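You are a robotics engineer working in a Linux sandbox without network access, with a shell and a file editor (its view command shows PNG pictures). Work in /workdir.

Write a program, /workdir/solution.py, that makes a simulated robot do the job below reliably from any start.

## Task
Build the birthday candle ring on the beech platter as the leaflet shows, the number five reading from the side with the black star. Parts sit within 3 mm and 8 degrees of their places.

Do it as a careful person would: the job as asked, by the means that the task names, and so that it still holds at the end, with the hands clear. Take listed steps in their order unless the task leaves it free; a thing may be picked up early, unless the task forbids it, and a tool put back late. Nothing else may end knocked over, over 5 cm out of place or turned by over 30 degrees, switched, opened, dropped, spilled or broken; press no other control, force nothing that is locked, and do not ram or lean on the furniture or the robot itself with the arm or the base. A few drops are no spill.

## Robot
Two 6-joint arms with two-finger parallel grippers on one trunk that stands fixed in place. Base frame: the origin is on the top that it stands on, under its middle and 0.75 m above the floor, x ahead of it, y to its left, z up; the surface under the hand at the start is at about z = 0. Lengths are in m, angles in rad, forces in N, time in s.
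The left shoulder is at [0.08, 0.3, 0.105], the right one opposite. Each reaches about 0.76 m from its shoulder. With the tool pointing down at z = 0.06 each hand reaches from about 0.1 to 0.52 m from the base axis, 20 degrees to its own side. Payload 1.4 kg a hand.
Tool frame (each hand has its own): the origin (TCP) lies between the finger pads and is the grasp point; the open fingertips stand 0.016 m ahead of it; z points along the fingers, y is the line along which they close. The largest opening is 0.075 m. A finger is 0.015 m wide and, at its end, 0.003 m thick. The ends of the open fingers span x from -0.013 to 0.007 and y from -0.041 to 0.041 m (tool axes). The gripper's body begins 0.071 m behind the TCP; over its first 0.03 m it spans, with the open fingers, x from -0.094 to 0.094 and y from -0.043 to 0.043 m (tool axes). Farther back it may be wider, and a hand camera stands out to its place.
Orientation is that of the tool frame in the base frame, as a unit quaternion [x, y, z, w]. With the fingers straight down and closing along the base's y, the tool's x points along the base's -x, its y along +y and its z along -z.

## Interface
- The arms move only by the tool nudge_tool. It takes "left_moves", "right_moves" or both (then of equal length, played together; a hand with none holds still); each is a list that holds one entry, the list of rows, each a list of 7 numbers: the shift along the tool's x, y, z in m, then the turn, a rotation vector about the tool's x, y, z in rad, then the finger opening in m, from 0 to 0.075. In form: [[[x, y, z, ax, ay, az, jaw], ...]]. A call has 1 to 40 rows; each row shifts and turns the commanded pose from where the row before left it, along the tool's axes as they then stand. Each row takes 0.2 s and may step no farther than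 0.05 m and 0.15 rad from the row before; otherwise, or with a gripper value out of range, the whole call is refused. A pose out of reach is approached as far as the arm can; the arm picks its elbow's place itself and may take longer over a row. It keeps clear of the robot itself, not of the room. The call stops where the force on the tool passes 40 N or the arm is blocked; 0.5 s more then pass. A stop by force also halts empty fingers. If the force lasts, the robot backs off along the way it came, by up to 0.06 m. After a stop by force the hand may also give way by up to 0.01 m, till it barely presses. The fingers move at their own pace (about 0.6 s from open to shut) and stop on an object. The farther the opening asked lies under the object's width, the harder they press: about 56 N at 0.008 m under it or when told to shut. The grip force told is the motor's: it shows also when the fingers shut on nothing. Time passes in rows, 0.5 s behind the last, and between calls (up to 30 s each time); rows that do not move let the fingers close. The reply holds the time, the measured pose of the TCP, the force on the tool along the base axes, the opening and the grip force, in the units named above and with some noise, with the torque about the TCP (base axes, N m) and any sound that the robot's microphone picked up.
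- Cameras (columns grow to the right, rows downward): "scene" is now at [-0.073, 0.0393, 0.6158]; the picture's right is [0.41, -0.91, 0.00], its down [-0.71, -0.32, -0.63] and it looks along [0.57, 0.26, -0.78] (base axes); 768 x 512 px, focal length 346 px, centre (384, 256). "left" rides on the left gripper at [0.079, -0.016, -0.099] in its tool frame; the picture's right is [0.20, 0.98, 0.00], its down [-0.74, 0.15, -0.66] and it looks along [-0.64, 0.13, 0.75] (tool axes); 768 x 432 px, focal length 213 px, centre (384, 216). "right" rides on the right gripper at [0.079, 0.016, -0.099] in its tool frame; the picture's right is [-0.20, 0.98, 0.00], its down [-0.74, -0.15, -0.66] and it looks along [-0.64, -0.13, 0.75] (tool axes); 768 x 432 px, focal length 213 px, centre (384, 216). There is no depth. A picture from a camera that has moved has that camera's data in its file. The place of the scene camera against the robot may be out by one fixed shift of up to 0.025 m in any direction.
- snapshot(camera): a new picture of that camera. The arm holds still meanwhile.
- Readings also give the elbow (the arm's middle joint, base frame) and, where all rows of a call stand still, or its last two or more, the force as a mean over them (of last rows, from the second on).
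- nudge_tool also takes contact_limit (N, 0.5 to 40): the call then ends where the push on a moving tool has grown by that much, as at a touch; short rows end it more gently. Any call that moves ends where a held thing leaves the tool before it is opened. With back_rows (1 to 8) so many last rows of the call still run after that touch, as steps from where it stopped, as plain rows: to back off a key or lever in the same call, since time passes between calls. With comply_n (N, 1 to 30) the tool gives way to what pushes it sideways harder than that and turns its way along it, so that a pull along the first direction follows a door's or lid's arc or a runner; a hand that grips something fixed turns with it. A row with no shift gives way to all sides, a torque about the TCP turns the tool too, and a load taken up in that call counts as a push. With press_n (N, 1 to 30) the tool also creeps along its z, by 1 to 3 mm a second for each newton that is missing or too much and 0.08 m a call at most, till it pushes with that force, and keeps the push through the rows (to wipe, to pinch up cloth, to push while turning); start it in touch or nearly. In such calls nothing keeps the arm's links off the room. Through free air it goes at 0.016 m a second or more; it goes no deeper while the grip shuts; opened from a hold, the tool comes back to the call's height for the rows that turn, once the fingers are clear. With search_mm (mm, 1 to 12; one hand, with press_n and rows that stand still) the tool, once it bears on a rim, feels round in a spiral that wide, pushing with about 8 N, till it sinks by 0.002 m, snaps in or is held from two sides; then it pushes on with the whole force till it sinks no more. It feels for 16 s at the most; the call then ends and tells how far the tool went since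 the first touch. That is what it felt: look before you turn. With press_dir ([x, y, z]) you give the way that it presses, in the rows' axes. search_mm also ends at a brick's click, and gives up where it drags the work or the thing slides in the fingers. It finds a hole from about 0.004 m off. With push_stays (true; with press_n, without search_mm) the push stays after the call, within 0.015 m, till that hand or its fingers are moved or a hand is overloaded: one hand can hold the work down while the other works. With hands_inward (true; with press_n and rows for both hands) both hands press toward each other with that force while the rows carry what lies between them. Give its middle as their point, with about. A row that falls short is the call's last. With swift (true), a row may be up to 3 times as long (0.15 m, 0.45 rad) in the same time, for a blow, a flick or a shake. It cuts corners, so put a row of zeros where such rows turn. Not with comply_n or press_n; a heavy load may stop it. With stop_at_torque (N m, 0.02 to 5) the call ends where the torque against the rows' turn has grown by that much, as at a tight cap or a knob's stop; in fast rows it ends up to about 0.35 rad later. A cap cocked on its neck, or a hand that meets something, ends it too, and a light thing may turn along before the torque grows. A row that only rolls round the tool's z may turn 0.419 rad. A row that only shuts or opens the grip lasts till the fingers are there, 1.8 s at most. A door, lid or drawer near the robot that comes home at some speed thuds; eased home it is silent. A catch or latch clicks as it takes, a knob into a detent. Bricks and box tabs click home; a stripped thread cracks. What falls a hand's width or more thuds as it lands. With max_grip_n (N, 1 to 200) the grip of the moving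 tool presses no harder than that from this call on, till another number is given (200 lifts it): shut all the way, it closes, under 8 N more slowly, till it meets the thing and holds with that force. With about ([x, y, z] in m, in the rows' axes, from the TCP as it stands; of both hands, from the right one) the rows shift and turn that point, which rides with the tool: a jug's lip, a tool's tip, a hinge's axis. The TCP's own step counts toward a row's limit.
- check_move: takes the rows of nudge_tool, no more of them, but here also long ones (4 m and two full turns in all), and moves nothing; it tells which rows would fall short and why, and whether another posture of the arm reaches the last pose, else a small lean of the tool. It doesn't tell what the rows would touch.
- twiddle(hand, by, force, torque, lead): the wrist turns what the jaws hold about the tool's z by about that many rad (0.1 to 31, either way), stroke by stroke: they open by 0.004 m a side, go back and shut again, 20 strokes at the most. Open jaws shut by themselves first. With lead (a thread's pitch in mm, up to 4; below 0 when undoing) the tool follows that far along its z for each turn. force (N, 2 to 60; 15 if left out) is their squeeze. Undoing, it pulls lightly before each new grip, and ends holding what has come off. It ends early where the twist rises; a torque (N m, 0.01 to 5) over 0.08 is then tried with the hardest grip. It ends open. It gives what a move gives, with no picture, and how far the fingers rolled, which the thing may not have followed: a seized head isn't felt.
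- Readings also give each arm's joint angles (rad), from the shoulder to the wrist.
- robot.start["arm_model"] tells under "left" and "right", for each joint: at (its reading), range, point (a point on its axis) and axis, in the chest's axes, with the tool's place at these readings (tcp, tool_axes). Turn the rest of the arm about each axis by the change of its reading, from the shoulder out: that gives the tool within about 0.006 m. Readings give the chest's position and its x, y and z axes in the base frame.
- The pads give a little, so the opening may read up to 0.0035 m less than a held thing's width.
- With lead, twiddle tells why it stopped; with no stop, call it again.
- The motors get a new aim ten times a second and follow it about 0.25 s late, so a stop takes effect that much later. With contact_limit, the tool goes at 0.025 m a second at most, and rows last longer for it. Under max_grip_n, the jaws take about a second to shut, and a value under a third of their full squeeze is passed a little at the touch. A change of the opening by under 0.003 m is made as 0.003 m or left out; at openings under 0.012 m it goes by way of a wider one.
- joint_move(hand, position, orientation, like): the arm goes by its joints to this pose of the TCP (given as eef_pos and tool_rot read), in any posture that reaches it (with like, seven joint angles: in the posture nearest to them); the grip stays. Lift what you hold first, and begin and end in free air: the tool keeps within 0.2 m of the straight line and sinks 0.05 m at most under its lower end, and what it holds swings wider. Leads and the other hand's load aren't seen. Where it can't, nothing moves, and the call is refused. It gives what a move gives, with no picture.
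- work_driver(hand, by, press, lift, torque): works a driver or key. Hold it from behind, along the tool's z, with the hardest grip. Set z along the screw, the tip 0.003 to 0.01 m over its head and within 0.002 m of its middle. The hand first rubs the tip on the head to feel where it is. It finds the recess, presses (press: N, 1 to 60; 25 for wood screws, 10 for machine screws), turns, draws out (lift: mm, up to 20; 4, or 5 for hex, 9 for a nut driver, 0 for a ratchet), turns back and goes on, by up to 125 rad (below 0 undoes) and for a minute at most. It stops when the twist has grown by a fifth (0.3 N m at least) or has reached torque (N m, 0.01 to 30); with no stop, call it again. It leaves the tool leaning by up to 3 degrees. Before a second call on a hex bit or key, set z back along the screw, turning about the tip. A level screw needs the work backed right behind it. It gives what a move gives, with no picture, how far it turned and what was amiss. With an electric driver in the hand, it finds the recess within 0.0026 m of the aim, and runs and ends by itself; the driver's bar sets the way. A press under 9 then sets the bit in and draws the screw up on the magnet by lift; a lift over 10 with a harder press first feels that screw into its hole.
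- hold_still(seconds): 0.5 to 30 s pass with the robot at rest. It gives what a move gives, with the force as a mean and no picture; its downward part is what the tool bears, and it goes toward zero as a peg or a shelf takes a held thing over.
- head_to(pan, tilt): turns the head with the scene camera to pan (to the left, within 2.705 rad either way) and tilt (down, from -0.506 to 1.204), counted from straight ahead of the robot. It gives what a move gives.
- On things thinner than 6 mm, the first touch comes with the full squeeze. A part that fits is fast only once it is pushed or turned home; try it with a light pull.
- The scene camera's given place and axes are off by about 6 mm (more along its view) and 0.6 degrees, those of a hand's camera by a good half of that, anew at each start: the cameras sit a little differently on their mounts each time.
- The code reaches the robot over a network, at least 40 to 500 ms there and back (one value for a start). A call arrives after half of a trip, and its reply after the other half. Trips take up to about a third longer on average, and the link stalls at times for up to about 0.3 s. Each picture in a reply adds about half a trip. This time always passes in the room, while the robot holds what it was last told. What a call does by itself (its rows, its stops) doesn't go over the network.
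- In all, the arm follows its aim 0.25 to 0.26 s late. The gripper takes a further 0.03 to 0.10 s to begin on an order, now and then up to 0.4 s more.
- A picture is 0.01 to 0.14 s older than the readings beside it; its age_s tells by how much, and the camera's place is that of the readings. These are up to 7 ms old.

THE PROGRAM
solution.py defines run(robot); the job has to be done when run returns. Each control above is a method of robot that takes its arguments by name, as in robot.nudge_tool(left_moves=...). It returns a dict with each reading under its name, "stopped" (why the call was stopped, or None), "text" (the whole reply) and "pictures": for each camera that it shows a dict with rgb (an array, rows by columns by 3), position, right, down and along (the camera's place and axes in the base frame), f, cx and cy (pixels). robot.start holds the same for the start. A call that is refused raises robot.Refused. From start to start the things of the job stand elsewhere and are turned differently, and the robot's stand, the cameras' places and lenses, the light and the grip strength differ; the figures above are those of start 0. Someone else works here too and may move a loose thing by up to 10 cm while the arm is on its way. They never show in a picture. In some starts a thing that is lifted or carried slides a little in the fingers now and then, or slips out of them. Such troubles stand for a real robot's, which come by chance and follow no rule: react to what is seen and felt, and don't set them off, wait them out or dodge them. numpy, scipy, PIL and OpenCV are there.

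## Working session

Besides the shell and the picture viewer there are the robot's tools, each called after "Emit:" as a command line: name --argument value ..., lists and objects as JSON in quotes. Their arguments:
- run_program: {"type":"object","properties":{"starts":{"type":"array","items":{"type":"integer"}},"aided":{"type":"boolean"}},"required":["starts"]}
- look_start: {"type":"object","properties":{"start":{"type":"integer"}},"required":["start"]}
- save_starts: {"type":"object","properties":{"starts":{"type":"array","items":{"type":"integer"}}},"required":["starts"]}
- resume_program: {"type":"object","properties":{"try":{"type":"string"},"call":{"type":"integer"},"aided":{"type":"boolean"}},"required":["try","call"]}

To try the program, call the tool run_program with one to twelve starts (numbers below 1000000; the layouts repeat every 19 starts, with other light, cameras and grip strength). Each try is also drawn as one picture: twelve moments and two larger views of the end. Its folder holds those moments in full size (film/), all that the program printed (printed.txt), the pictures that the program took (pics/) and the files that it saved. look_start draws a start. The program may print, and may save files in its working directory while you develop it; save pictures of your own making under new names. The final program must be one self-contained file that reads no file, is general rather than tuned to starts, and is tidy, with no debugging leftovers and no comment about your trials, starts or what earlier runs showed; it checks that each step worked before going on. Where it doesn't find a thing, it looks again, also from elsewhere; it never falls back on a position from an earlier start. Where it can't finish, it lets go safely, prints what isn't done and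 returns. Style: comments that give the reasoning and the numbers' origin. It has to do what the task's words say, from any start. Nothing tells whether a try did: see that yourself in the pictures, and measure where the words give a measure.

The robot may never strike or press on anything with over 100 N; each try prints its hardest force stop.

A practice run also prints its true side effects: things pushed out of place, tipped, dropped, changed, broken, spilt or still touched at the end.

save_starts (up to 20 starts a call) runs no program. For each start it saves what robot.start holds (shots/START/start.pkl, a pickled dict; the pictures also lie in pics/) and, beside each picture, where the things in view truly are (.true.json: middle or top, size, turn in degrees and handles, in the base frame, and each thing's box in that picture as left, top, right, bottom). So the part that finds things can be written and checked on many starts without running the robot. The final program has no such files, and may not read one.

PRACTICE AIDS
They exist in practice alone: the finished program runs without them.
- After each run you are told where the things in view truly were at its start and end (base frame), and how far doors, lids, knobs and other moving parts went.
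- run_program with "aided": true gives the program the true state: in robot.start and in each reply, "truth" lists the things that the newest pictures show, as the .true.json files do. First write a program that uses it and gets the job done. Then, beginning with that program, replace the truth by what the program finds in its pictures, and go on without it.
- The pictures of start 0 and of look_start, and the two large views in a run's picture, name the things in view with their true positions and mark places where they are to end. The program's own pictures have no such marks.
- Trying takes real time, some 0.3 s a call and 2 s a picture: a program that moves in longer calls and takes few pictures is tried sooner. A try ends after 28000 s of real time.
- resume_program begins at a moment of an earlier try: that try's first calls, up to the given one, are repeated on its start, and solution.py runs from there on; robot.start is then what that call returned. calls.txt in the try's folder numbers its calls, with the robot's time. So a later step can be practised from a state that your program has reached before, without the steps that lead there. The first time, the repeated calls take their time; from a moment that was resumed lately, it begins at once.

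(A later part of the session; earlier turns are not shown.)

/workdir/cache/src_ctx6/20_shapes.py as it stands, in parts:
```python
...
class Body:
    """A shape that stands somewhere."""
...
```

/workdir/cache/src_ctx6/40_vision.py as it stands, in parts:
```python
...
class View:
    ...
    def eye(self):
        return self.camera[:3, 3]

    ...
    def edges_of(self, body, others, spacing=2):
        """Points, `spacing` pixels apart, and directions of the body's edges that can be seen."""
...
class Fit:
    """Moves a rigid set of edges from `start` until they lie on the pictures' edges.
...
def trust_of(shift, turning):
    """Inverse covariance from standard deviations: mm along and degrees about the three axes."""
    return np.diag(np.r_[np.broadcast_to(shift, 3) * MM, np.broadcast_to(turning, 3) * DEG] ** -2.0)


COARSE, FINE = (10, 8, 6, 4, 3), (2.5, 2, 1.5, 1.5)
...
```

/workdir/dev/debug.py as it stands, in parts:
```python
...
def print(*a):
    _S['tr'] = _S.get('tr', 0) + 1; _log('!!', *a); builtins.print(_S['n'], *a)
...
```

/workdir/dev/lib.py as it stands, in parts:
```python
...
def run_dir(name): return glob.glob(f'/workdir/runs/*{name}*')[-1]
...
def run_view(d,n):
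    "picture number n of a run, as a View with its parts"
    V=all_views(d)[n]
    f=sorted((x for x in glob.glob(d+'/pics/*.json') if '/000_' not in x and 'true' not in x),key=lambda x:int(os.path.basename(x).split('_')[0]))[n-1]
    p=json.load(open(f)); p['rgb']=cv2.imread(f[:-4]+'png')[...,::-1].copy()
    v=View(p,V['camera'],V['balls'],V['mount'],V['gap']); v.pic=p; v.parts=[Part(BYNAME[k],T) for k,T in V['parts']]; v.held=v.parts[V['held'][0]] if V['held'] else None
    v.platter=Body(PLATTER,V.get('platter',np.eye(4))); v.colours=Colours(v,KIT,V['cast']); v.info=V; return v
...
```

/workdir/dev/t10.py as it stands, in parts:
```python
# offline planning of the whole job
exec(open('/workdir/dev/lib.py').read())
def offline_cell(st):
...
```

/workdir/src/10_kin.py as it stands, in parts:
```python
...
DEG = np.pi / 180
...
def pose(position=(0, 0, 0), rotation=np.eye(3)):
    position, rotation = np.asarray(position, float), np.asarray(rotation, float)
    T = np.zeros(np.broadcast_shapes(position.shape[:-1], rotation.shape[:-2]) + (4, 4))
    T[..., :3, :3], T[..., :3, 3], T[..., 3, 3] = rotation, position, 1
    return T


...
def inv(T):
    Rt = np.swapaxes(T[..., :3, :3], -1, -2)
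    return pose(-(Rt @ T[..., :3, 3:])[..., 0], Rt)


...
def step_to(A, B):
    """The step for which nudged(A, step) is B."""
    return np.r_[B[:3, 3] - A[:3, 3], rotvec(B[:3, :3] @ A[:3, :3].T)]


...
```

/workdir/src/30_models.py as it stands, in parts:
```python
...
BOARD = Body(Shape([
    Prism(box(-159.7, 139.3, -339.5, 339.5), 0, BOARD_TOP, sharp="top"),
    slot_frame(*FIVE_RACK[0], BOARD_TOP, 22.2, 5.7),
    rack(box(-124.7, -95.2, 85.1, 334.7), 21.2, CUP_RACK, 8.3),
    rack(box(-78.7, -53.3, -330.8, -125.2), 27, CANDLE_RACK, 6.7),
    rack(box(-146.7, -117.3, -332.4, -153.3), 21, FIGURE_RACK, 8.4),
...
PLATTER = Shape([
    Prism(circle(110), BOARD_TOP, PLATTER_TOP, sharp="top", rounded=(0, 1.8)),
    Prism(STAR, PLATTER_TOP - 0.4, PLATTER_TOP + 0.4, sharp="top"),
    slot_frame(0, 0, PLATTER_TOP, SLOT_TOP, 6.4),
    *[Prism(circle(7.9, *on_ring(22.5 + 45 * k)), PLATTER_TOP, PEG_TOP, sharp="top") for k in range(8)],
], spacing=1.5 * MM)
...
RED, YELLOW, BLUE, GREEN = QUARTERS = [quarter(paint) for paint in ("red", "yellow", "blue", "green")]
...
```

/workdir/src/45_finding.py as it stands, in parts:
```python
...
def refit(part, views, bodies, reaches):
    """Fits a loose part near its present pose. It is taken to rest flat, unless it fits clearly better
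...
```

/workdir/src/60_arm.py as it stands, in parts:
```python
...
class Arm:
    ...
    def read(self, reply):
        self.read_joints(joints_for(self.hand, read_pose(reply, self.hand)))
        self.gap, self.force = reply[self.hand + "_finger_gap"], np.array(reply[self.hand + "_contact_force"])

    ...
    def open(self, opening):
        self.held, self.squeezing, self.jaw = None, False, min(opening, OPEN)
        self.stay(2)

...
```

View /workdir/v/z.png

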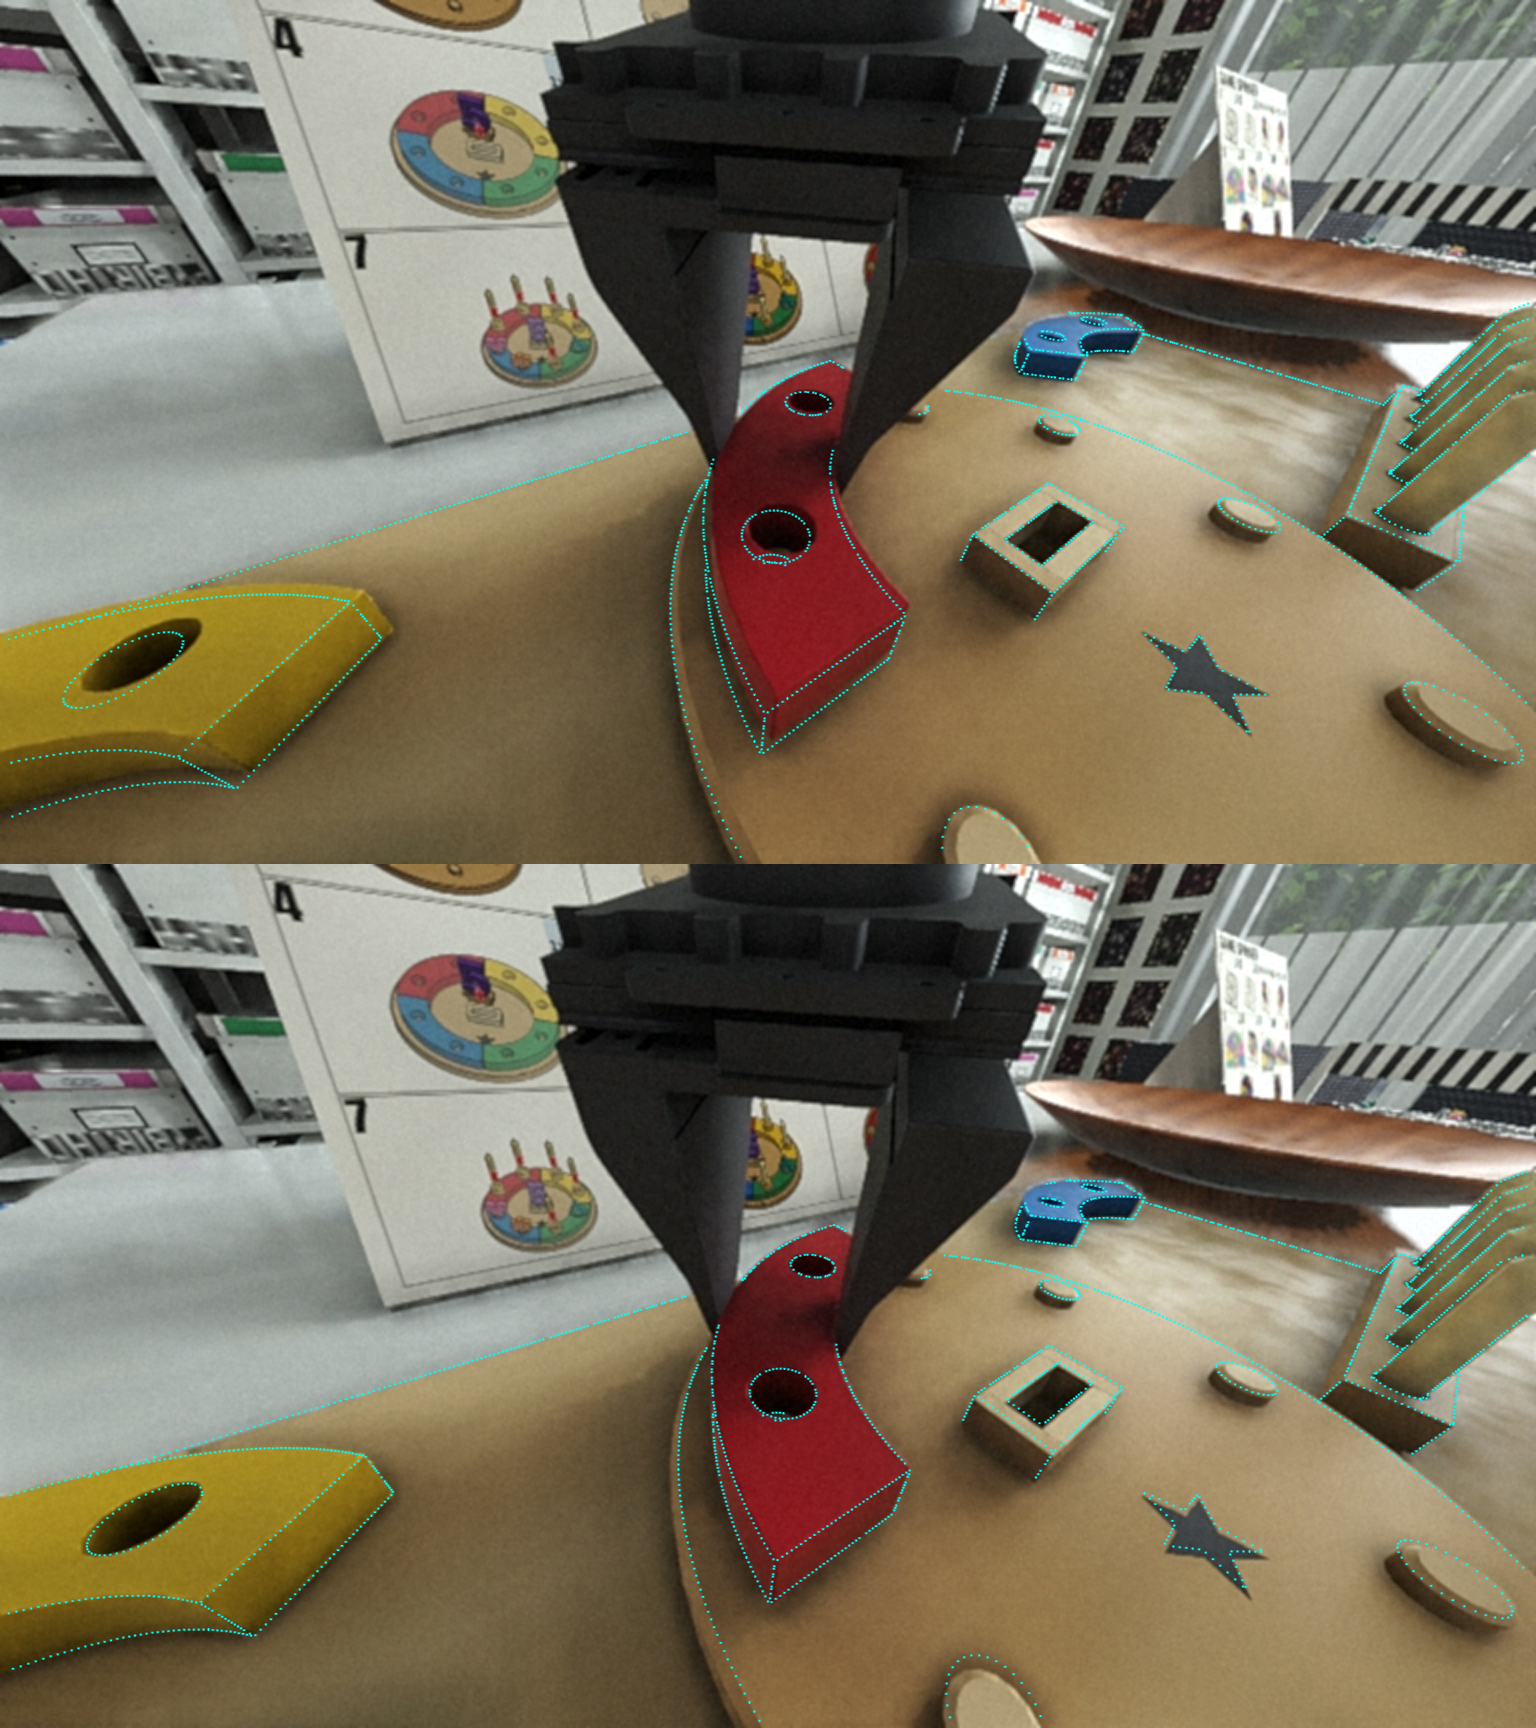

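```bash
cd /workdir && grep -n "yellow quarter" runs/014_start76/log.txt | head -5 | cut -c1-190; cat > dev/z1.py <<'E'
exec(open('/workdir/dev/lib.py').read())
d=run_dir('014_start76')
for n in (15,16,17,19,24,31,33):
    v=run_view(d,n); cam=v.camera; parts=[p for p in v.parts]
    P=Body(PLATTER,np.eye(4)); B=[BOARD,P,*parts]
    E=[np.vstack(c) for c in zip(*(v.edges_of(b,B,3) for b in B[:2]))]
    f=Fit([(v,*E)],cam,cam,trust_of(2,.7),COARSE[2:]+FINE); v.camera=cam@inv(f.pose)@cam
    s=step_to(cam,v.camera); print(n,'kit only %.2f'%f.support,f.count,s[:3]*1e3,s[3:]/DEG,end=' ')
    g=Fit([(v,*v.edges_of(P,B))],P.pose,P.pose,trust_of((1,1,.02),(.02,.02,.5)),(3,)+FINE); print('platter %.2f'%g.support,g.pose[:2,3]*1e3,end=' ')
    y=[p for p in parts if p.kind is YELLOW][0]; T=y.pose; g=refit(y,[v],B,(6,4,3)); print('yellow %.2f'%g.support,g.count,step_to(T,y.pose)[:3]*1e3,step_to(T,y.pose)[3:]/DEG)
E
python3 dev/z1.py
```

```text
4:SEARCH ['red quarter', 'yellow quarter', 'blue quarter', 'green quarter', 'five', 'cup', 'cup', 'cup', 'cup', 'cup', 'flower', 'tree', 'heart', 'candle', 'candle', 'candle', 'candle', 'can
30:  found yellow quarter [ 91.  238.3  19.9] tilt 0 yaw 0 sup 0.67 paint 0.92 None
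186:TAKE yellow quarter [ 91.  238.3  19.9] -> yellow quarter left cost 1.5 tooltilt 15 spot [ 0.   0.  11.5] grip [ 7.  0. 10.] cpu 47
189:  easure yellow quarter [ 1.3 -1.8 -0.2] [-0.1 -0.   0.4] sup 0.82 0.81 0.81 0.80 0.81 0.81 0.81 0.80 n 410 at [ 94.7 236.5  10.7] tilt 0.2
194:  STAND   yellow quarter [ 0.5 -1.3 -0. ] [ 0.2 -0.  -0.3] sup 0.70 0.71 n 397 at [ 95.2 235.2  10.7] tilt 0.1
15 kit only 0.79 374 [ 0.14 -0.02 -0.06] [-0.04  0.04 -0.06] platter 0.00 [0. 0.] yellow 0.00 0 [0.03 0.01 0.07] [ 0.09 -0.16  0.  ]
16 kit only 0.80 370 [-0.01  0.09 -0.09] [-0.03 -0.   -0.06] platter 0.00 [0. 0.] yellow 0.00 0 [0.03 0.01 0.07] [ 0.09 -0.16  0.  ]
17 kit only 0.65 727 [ 1.51 -2.43 -0.63] [ 0.05  0.04 -0.35] platter 0.60 [-0.02 -0.02] yellow 0.81 319 [ 1.4  -3.3   0.15] [ 0.11 -0.08  0.  ]
19 kit only 0.52 691 [ 1.3 -0.4  0.4] [ 0.09  0.21 -0.19] platter 0.41 [-0.07  0.07] yellow 0.78 288 [ 1.04 -0.65  0.34] [ 0.01  0.01 -0.01]
24 kit only 0.52 666 [ 1.12 -0.66  0.63] [ 0.15  0.23 -0.12] platter 0.42 [-0.08  0.07] yellow 0.76 285 [ 0.98 -0.68  0.39] [-0.08 -0.01 -0.19]
31 kit only 0.52 670 [ 1.41 -0.45  1.08] [ 0.14  0.39 -0.11] platter 0.40 [-0.1   0.07] yellow 0.78 299 [ 1.03 -0.45  0.37] [-0.   -0.01 -0.15]
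33 kit only 0.78 379 [-1.23 -2.56  0.48] [ 0.18 -0.19 -0.45] platter 0.00 [0. 0.] yellow 0.81 415 [-0.09 -1.84  0.45] [ 0.18 -0.04 -0.44]
```

```bash
cd /workdir && ls && wc -l src/* dev/*
```

```text
cache
dev
pics
runs
shots
solution.py
src
start0
v
   167 src/10_kin.py
   195 src/20_shapes.py
   245 src/30_models.py
   209 src/40_vision.py
   262 src/45_finding.py
    77 src/50_calibration.py
   222 src/60_arm.py
   279 src/65_cell.py
   143 src/70_planning.py
   385 src/80_handling.py
    11 src/90_run.py
     0 dev/G.json
     2 dev/all8.sh
    48 dev/ba.py
    51 dev/ba2.py
    73 dev/ba3.py
    49 dev/ba4.py
     1 dev/build.sh
    33 dev/cal1.py
     7 dev/chk.py
    28 dev/chk2.py
    12 dev/chk3.py
    22 dev/chk4.py
    34 dev/chk_run.py
   111 dev/debug.py
     6 dev/ed.py
    25 dev/err.py
    38 dev/fing.py
     7 dev/fric.py
   103 dev/geo.py
    10 dev/grip.py
    28 dev/head0.py
    24 dev/head1.py
    17 dev/hy1.py
    15 dev/hy2.py
    26 dev/hy3.py
    18 dev/hyst_run.py
    17 dev/kp.py
     9 dev/kp2.py
    16 dev/lay.py
     9 dev/leaf.py
    88 dev/lib.py
     9 dev/mont.py
    10 dev/np1.py
    19 dev/np2.py
    14 dev/presses.py
    27 dev/stiff_run.py
    12 dev/summ.py
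    28 dev/survey_run.py
    23 dev/t1.py
    22 dev/t10.py
     9 dev/t11.py
    18 dev/t2.py
    14 dev/t3.py
     8 dev/t4.py
    13 dev/t5.py
    21 dev/t6.py
    32 dev/t7.py
    13 dev/t8.py
     4 dev/t9.py
    10 dev/z1.py
    13 dev/z2.py
     8 dev/z3.py
  3449 total
```

```bash
cd /workdir && cat src/65_cell.py
```

```text
# ======================================================================================
# The workplace: what is known of it, and looking at it
# ======================================================================================

# The back of a chair stands beyond the board's left end. Until they are found, the leaflet counts as a wall
# behind the board and the dish as a block along its right end.
CHAIR = Body(Shape([Prism(box(-330, 500, 425, 800), 0, 140)], spacing=0.05), np.eye(4))
UNSEEN_LEAFLET = Body(LEAFLET, level(0.17, -0.05))
UNSEEN_DISH = Body(Shape([Prism(box(-120, 400, -800, -360), 0, 70)], spacing=0.05), np.eye(4))
ARM_NOISE = np.linalg.inv(trust_of(0.8, 0.3))   # what the calibration leaves unexplained from pose to pose
# Where parts may lie: on and around the board.
GROUND = np.mgrid[-0.28:0.2:0.04, -0.38:0.4:0.04, 0.02:0.03].reshape(3, -1).T


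def board_in(view):
    """The board's pose, but for a half turn: the wood-coloured rectangle in a top view made from the picture."""
    cell, corner = 0.005, np.array([-0.2, -0.8])
    ground = np.concatenate([np.stack(np.mgrid[:200, :380], -1) * cell + corner, np.full((200, 380, 1), BOARD_TOP * MM)], -1)
    red, green, blue = np.moveaxis(np.log(view.sample(view.rgb, view.project(ground)) + 4.0), -1, 0)
    seen = view.shows(ground.reshape(-1, 3)).reshape(red.shape)
    warm, yellow = (c - np.median(c[seen]) for c in (red - green, green - blue))   # most of the room is grey
    wood = (warm > 0.05) & (warm < 0.4) & (yellow > 0.2) & (yellow < 0.9)
    votes, best = (np.where(wood, 1.0, -0.5) * seen).astype(np.float32), None
    offsets = np.stack(np.mgrid[-80:81, -80:81], -1) * cell
    half, middle = (BOARD.shape.high - BOARD.shape.low)[:2] / 2, BOARD.shape.middle * (1, 1, 0)
    for yaw in np.arange(-90, 90, 2) * DEG:
        outside = (np.abs(offsets @ turn(2, yaw)[:2, :2]) - half).max(-1)
        scores = cv2.filter2D(votes, -1, np.where(outside < 0, 1.0, -1.0 * (outside < 0.03)), borderType=cv2.BORDER_CONSTANT)
        if best is None or scores.max() > best[0]:
            best = scores.max(), corner + cell * np.array(np.unravel_index(scores.argmax(), scores.shape)), yaw
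    return [level(*best[1], 0, best[2] + half_turn) @ pose(-middle) for half_turn in (0, np.pi)]


class Cell:
    def __init__(self, robot):
        self.robot, self.base = robot, np.eye(4)   # base: the robot's place as the head's camera tells it
        self.arms = [Arm(self, hand) for hand in HANDS]
        self.platter = Body(PLATTER, np.eye(4))
        self.places, self.parts, self.lost = leaflet_steps(self.platter), [], []
        self.floor = TALLEST   # while parts are being looked for, the hands stay above them all
        self.leaflet, self.dish, self.working = UNSEEN_LEAFLET, UNSEEN_DISH, None
        self.rng = np.random.default_rng(0)
        for arm in self.arms:
            arm.read(robot.start)

    def handicap(self, arm):
        """Changing arms takes time, and more so the first time."""
        return 0 if arm is self.working else 0.5 if arm.pictures else 1.5

    def call(self, control, **arguments):
        reply = getattr(self.robot, control)(**arguments)
        for arm in self.arms:
            arm.read(reply)
            if arm.held:
                arm.held.pose = arm.tool @ arm.grip
        return reply

    def bodies(self):
        return [BOARD, self.platter, *self.parts]

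    def obstacles(self, *without):
        held = [arm.held for arm in self.arms]
        fixed = [BOARD, self.platter, CHAIR, self.dish, self.leaflet, Body(TRUNK, self.base)]
        return [body for body in fixed + self.parts if body not in without and body not in held]

    def clearance(self, balls, bodies):
        """The room left by each of a stack of sets of balls."""
        centres, radii = balls[..., :3].reshape(-1, 3), balls[..., 3].ravel()
        room = np.minimum(centres[:, 2] - radii - self.floor, FAR)
        for body in bodies:
            corners = apply(body.pose, np.array(np.meshgrid(*zip(body.shape.low, body.shape.high))).reshape(3, -1).T)
            near = np.flatnonzero(centres[:, 2] - radii < corners[:, 2].max() + FAR)
            for axis in (1, 0):
                beyond = np.abs(centres[near, axis] - corners[:, axis].mean()) - np.ptp(corners[:, axis]) / 2
                near = near[beyond < radii[near] + FAR]
            if len(near):
                room[near] = np.minimum(room[near], body.distance(centres[near], radii[near].max() + FAR) - radii[near])
        return room.reshape(balls.shape[:-1]).min(-1)

    def robot_balls(self, looking=None):
        """What hides things from the head's camera, or from that of the arm `looking`."""
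        balls = []
        for arm in self.arms:
            links, hand = arm.balls(arm.q, arm.gap)
            balls += links[:3] if arm is looking else [*links, hand[::6] + (0, 0, 0, 0.004), hand[-len(PALM_BALLS) - 1:]]
        return np.vstack(balls)

    def find_kit(self):
        """Folds both arms away from the table, then finds the board with the head's camera, turning the head if need be."""
        for arm in self.arms:
            folded = PARKED[arm.hand] * (0, 1, 1, 1, 1, 1)
            arm.send(tool_pose(arm.hand, arm.path([arm.q, folded, PARKED[arm.hand]], 0.024)))
        for pan in (None, 0.0, 0.8, -0.8):
            if pan is not None:
                self.call("head_to", pan=pan, tilt=1.0)
            picture = self.robot.snapshot(camera="scene")["pictures"]["scene"]
            camera, balls, found = camera_of(picture), self.robot_balls(), []
            for board in board_in(View(picture, camera, balls)):
                view = View(picture, inv(board) @ camera, moved_balls(inv(board), balls))
                found.append((locate_camera(view, [BOARD, self.platter], np.linalg.inv(trust_of(12, 1)), 0.6), view))
            fit, view = max(found, key=lambda pair: pair[0].support)
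            if fit.support > 0.53 and fit.count > 300:
                self.base = view.camera @ inv(camera)
                for arm in self.arms:
                    arm.calibration = Calibration(arm.hand, self.base)
                self.working = min(self.arms, key=lambda arm: size(apply(self.base, ARM_BASE[arm.hand])))
                return
        raise Trouble("the board with the platter isn't to be seen")

    def look_from_head(self):
        picture = self.robot.snapshot(camera="scene")["pictures"]["scene"]
        view = View(picture, self.base @ camera_of(picture), self.robot_balls())
        view.located = locate_camera(view, self.bodies(), np.linalg.inv(trust_of(12, 0.8)), 0.6).support > 0.45
        view.colours = Colours(view, self.bodies(), np.zeros(2))
        return view

    def look(self, arm):
        """A picture from the arm's camera, with that camera located. It trims the arm's pose and calibration,
        and parts that it shows to be gone are struck off."""
        picture = self.robot.snapshot(camera=arm.hand)["pictures"][arm.hand]
        calibration = arm.calibration
        arm.read_joints(joints_for(arm.hand, camera_of(picture) @ inv(MOUNT[arm.hand])))
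        expected, rates = calibration.expect(lambda: calibration.camera(arm.q))
        view = View(picture, expected, self.robot_balls(arm), calibration.mount(), arm.gap)
        known, covariance = arm.pictures > 2, rates @ calibration.covariance @ rates.T + 4 * ARM_NOISE
        fit = locate_camera(view, self.bodies(), covariance, 0.45 if known else 0.65, arm.held)
        view.located = fit.support > 0.4 and fit.count > (150 if known else 300)
        if view.located:
            calibration.learn(expected, rates, fit.pose, ARM_NOISE + 9 * np.linalg.inv(fit.information + np.eye(6)))
            arm.pictures += 1
            if known:
                arm.trim = step_to(calibration.frames(arm.q)[-1], view.camera @ inv(calibration.mount()))
        else:
            view.camera = arm.tool @ calibration.mount()
        if arm.held:
            arm.held.pose = arm.tool @ arm.grip
        view.mount, view.colours = calibration.mount(), Colours(view, self.bodies(), arm.cast)
        arm.cast = view.colours.cast
        for part in [part for part in self.parts if view.located and part is not arm.held]:
            sight, paint = presence(part, view, self.bodies())
            if sight > 0.5 and paint < 0.15 and fit_part(part, [view], self.bodies(), SEATED, FINE).support < 0.25:
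                self.lose(part)
        return view

    def riders(self, body):
        """The body and all that has been put on it."""
        above = [place.part for place in self.places if place.part and place.on.part is body]
        return [body] + [rider for part in above for rider in self.riders(part)]

    def track(self, body, views, trust, reaches):
        """Fits the platter, a quarter or a cup, with what stands on it; if the fit is good, moves them all and returns True."""
        group = self.riders(body)
        sights = [(view, *view.edges_of(member, self.bodies())) for view in views for member in group]
        fit = Fit(sights, body.pose, body.pose, trust, reaches)
        if fit.support > 0.35:
            move = level(*fit.pose[:2, 3], body.pose[2, 3], yaw_of(fit.pose)) @ np.linalg.inv(body.pose)
            for member in group:
                member.pose = move @ member.pose
        return fit.support > 0.35

    def track_platter(self, views):
        return any(self.track(self.platter, views, trust_of((shift, shift, 0.02), (0.02, 0.02, shift / 2)), reaches)
                   for shift, reaches in ((1, (3,) + FINE), (10, COARSE + FINE)))

    def lose(self, part):
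        """Strikes off a part whose pose is no longer known, and what stood on it."""
        if part in self.parts:
            self.parts.remove(part)
            self.lost.append(part)
        for rider in self.riders(part)[1:]:
            self.lose(rider)
        if part.place:
            part.place.part = part.place = None

    def learn_mount(self, arm, views):
        """The fingers' outlines show how the camera sits on the hand."""
        nominal, calibration = MOUNT[arm.hand], arm.calibration
        sights = [(View({"rgb": v.rgb, "f": v.f, "cx": v.centre[0] + 0.5, "cy": v.centre[1] + 0.5}, nominal),
                   *finger_edges(nominal, v.gap)) for v in views]
        fit = Fit(sights, nominal, nominal, trust_of(3, 0.3) * len(views), (6, 5, 4, 3) + FINE)
        if fit.support > 0.4:
            expected, rates = calibration.expect(calibration.mount)
            noise = np.linalg.inv(fit.information / len(views) + np.eye(6)) + np.linalg.inv(trust_of(0.2, 0.03))
            calibration.learn(expected, rates, nominal @ inv(fit.pose) @ nominal, noise)

    def look_at(self, arm, points, weights, earlier):
        """Takes the arm to where its camera sees the most of the weighted points, from near by, from another
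        side than the earlier views and with enough of the kit in the picture to locate it, and looks."""
        q = self.rng.uniform((-2, -0.9, 0.9, 0.5, -0.7, -1.9), (2, 1.0, 2.6, 1.48, 0.7, 1.9), (6000, 6))
        tools = arm.calibration.frames(q)[-1]
        lowest = 0.11 if arm.pictures > 2 else 0.14   # uncalibrated, the tool may be 25 mm off
        usable = (tools[:, 2, 3] > lowest) & (tools[:, 2, 3] < 0.22) & (tilt_of(tools) > 130 * DEG)
        q, cameras = q[usable], tools[usable] @ MOUNT[arm.hand]

        def worth(points):
            """1 for a point seen steeply from 0.25 m or less, falling off beyond; 0 behind the hand or outside."""
            x, y, z = np.moveaxis(apply(inv(cameras), points), -1, 0)
            seen = (np.abs(x) < 1.5 * z) & (np.abs(y) < 0.9 * z) & ((y < -0.25 * z) | (np.abs(x) > 0.85 * z))
            distance = size(np.stack([x, y, z], -1))
            return seen * np.minimum(0.25 / distance, 1) ** 2 * np.minimum(1.25 * cameras[:, 2, 3:] / distance, 1)

        kit = worth(np.r_[BOARD.shape.points, PLATTER.points][::60]).mean(1)
        merit = worth(points) @ weights * np.minimum(kit / 0.3, 1) ** 2 * (1 - 0.05 * np.abs(q - arm.q).max(1))
        for view in earlier:
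            merit *= 1 - 0.6 * np.exp(-(size(cameras[:, :3, 3] - view.eye) / 0.1) ** 2)
        q = q[np.argsort(-merit)[:150]]
        for goal in q[arm.clearance(q, arm.jaw, self.obstacles(), arm.load()) > 0.015][:3]:
            try:
                arm.travel(goal)
                return self.look(arm)
            except Trouble:
                continue
        raise Trouble("no place to look from")

    def look_round(self, arm, weights, count):
        """Located views of the ground; its weights fall where it has been seen well."""
        views = []
        while sum(view.located for view in views) < count and len(views) < count + 3:
            views.append(self.look_at(arm, GROUND, weights, views))
            weights *= 1 - 0.8 * views[-1].shows(GROUND) * sharpness(views[-1], GROUND)
        return [view for view in views if view.located]

    def turn_to(self, arm, weights=None):
        """Parks the other arm. If this one hasn't worked yet, it is calibrated by looking round; returns those views."""
        if arm is not self.working:
            self.working.travel(PARKED[self.working.hand])
            self.working = arm
        if arm.pictures > 3:
            return []
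        arm.jaw = OPEN
        views = self.look_round(arm, np.ones(len(GROUND)) if weights is None else weights, 5)
        if len(views) < 4:
            raise Trouble(f"the {arm.hand} camera can't make out the board")
        self.learn_mount(arm, views)
        return views

    def missing(self):
        kinds = [place.kind for place in self.places]
        for part in self.parts:
            kinds.remove(part.kind)
        return kinds

    def search(self):
        """Looks round, first where parts were last seen and then wherever little has been seen, until all are found."""
        self.working.rise()
        self.floor, votes = TALLEST, Votes({kind.paint for kind in self.missing()})
        weights = 0.1 + np.max([size(GROUND - part.middle) < 0.13 for part in self.lost] + [0 * GROUND[:, 0]], 0)
        try:
            for attempt in range(5):
                arm = self.working
                if attempt:
                    arm = max(self.arms, key=lambda arm: weights @ np.exp(-size(GROUND - apply(self.base, ARM_BASE[arm.hand])) / 0.2))
                views = self.turn_to(arm, weights) + self.look_round(arm, weights, 3) + [self.look_from_head()]
                for view in views:
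                    if view.located:
                        votes.add(view)
                self.track_platter(votes.views)
                if self.leaflet is UNSEEN_LEAFLET:
                    self.leaflet = find_leaflet(votes.views) or UNSEEN_LEAFLET
                if self.dish is UNSEEN_DISH:
                    self.dish = find_dish(votes.views) or UNSEEN_DISH
                for kind in dict.fromkeys(self.missing()):
                    if kind.paint in votes.sums:
                        self.find(kind, votes)
                if not any(kind.paint in votes.sums for kind in self.missing()):
                    break
        finally:
            self.floor, self.lost = 0, []

    def find(self, kind, votes):
        places = [place for place in self.places if place.kind is kind and place.is_open]
        seats = [(place.pose, 0.5) for place in places if self.lost] + [(seat, 0.35) for seat in kind.seats if kind.turns > 2]
        for part in votes.find(kind, self.missing().count(kind), self.bodies(), seats):
            self.parts.append(part)
            for place in places:
                if place.takes(part.pose):
                    place.part, part.place = part, place
```

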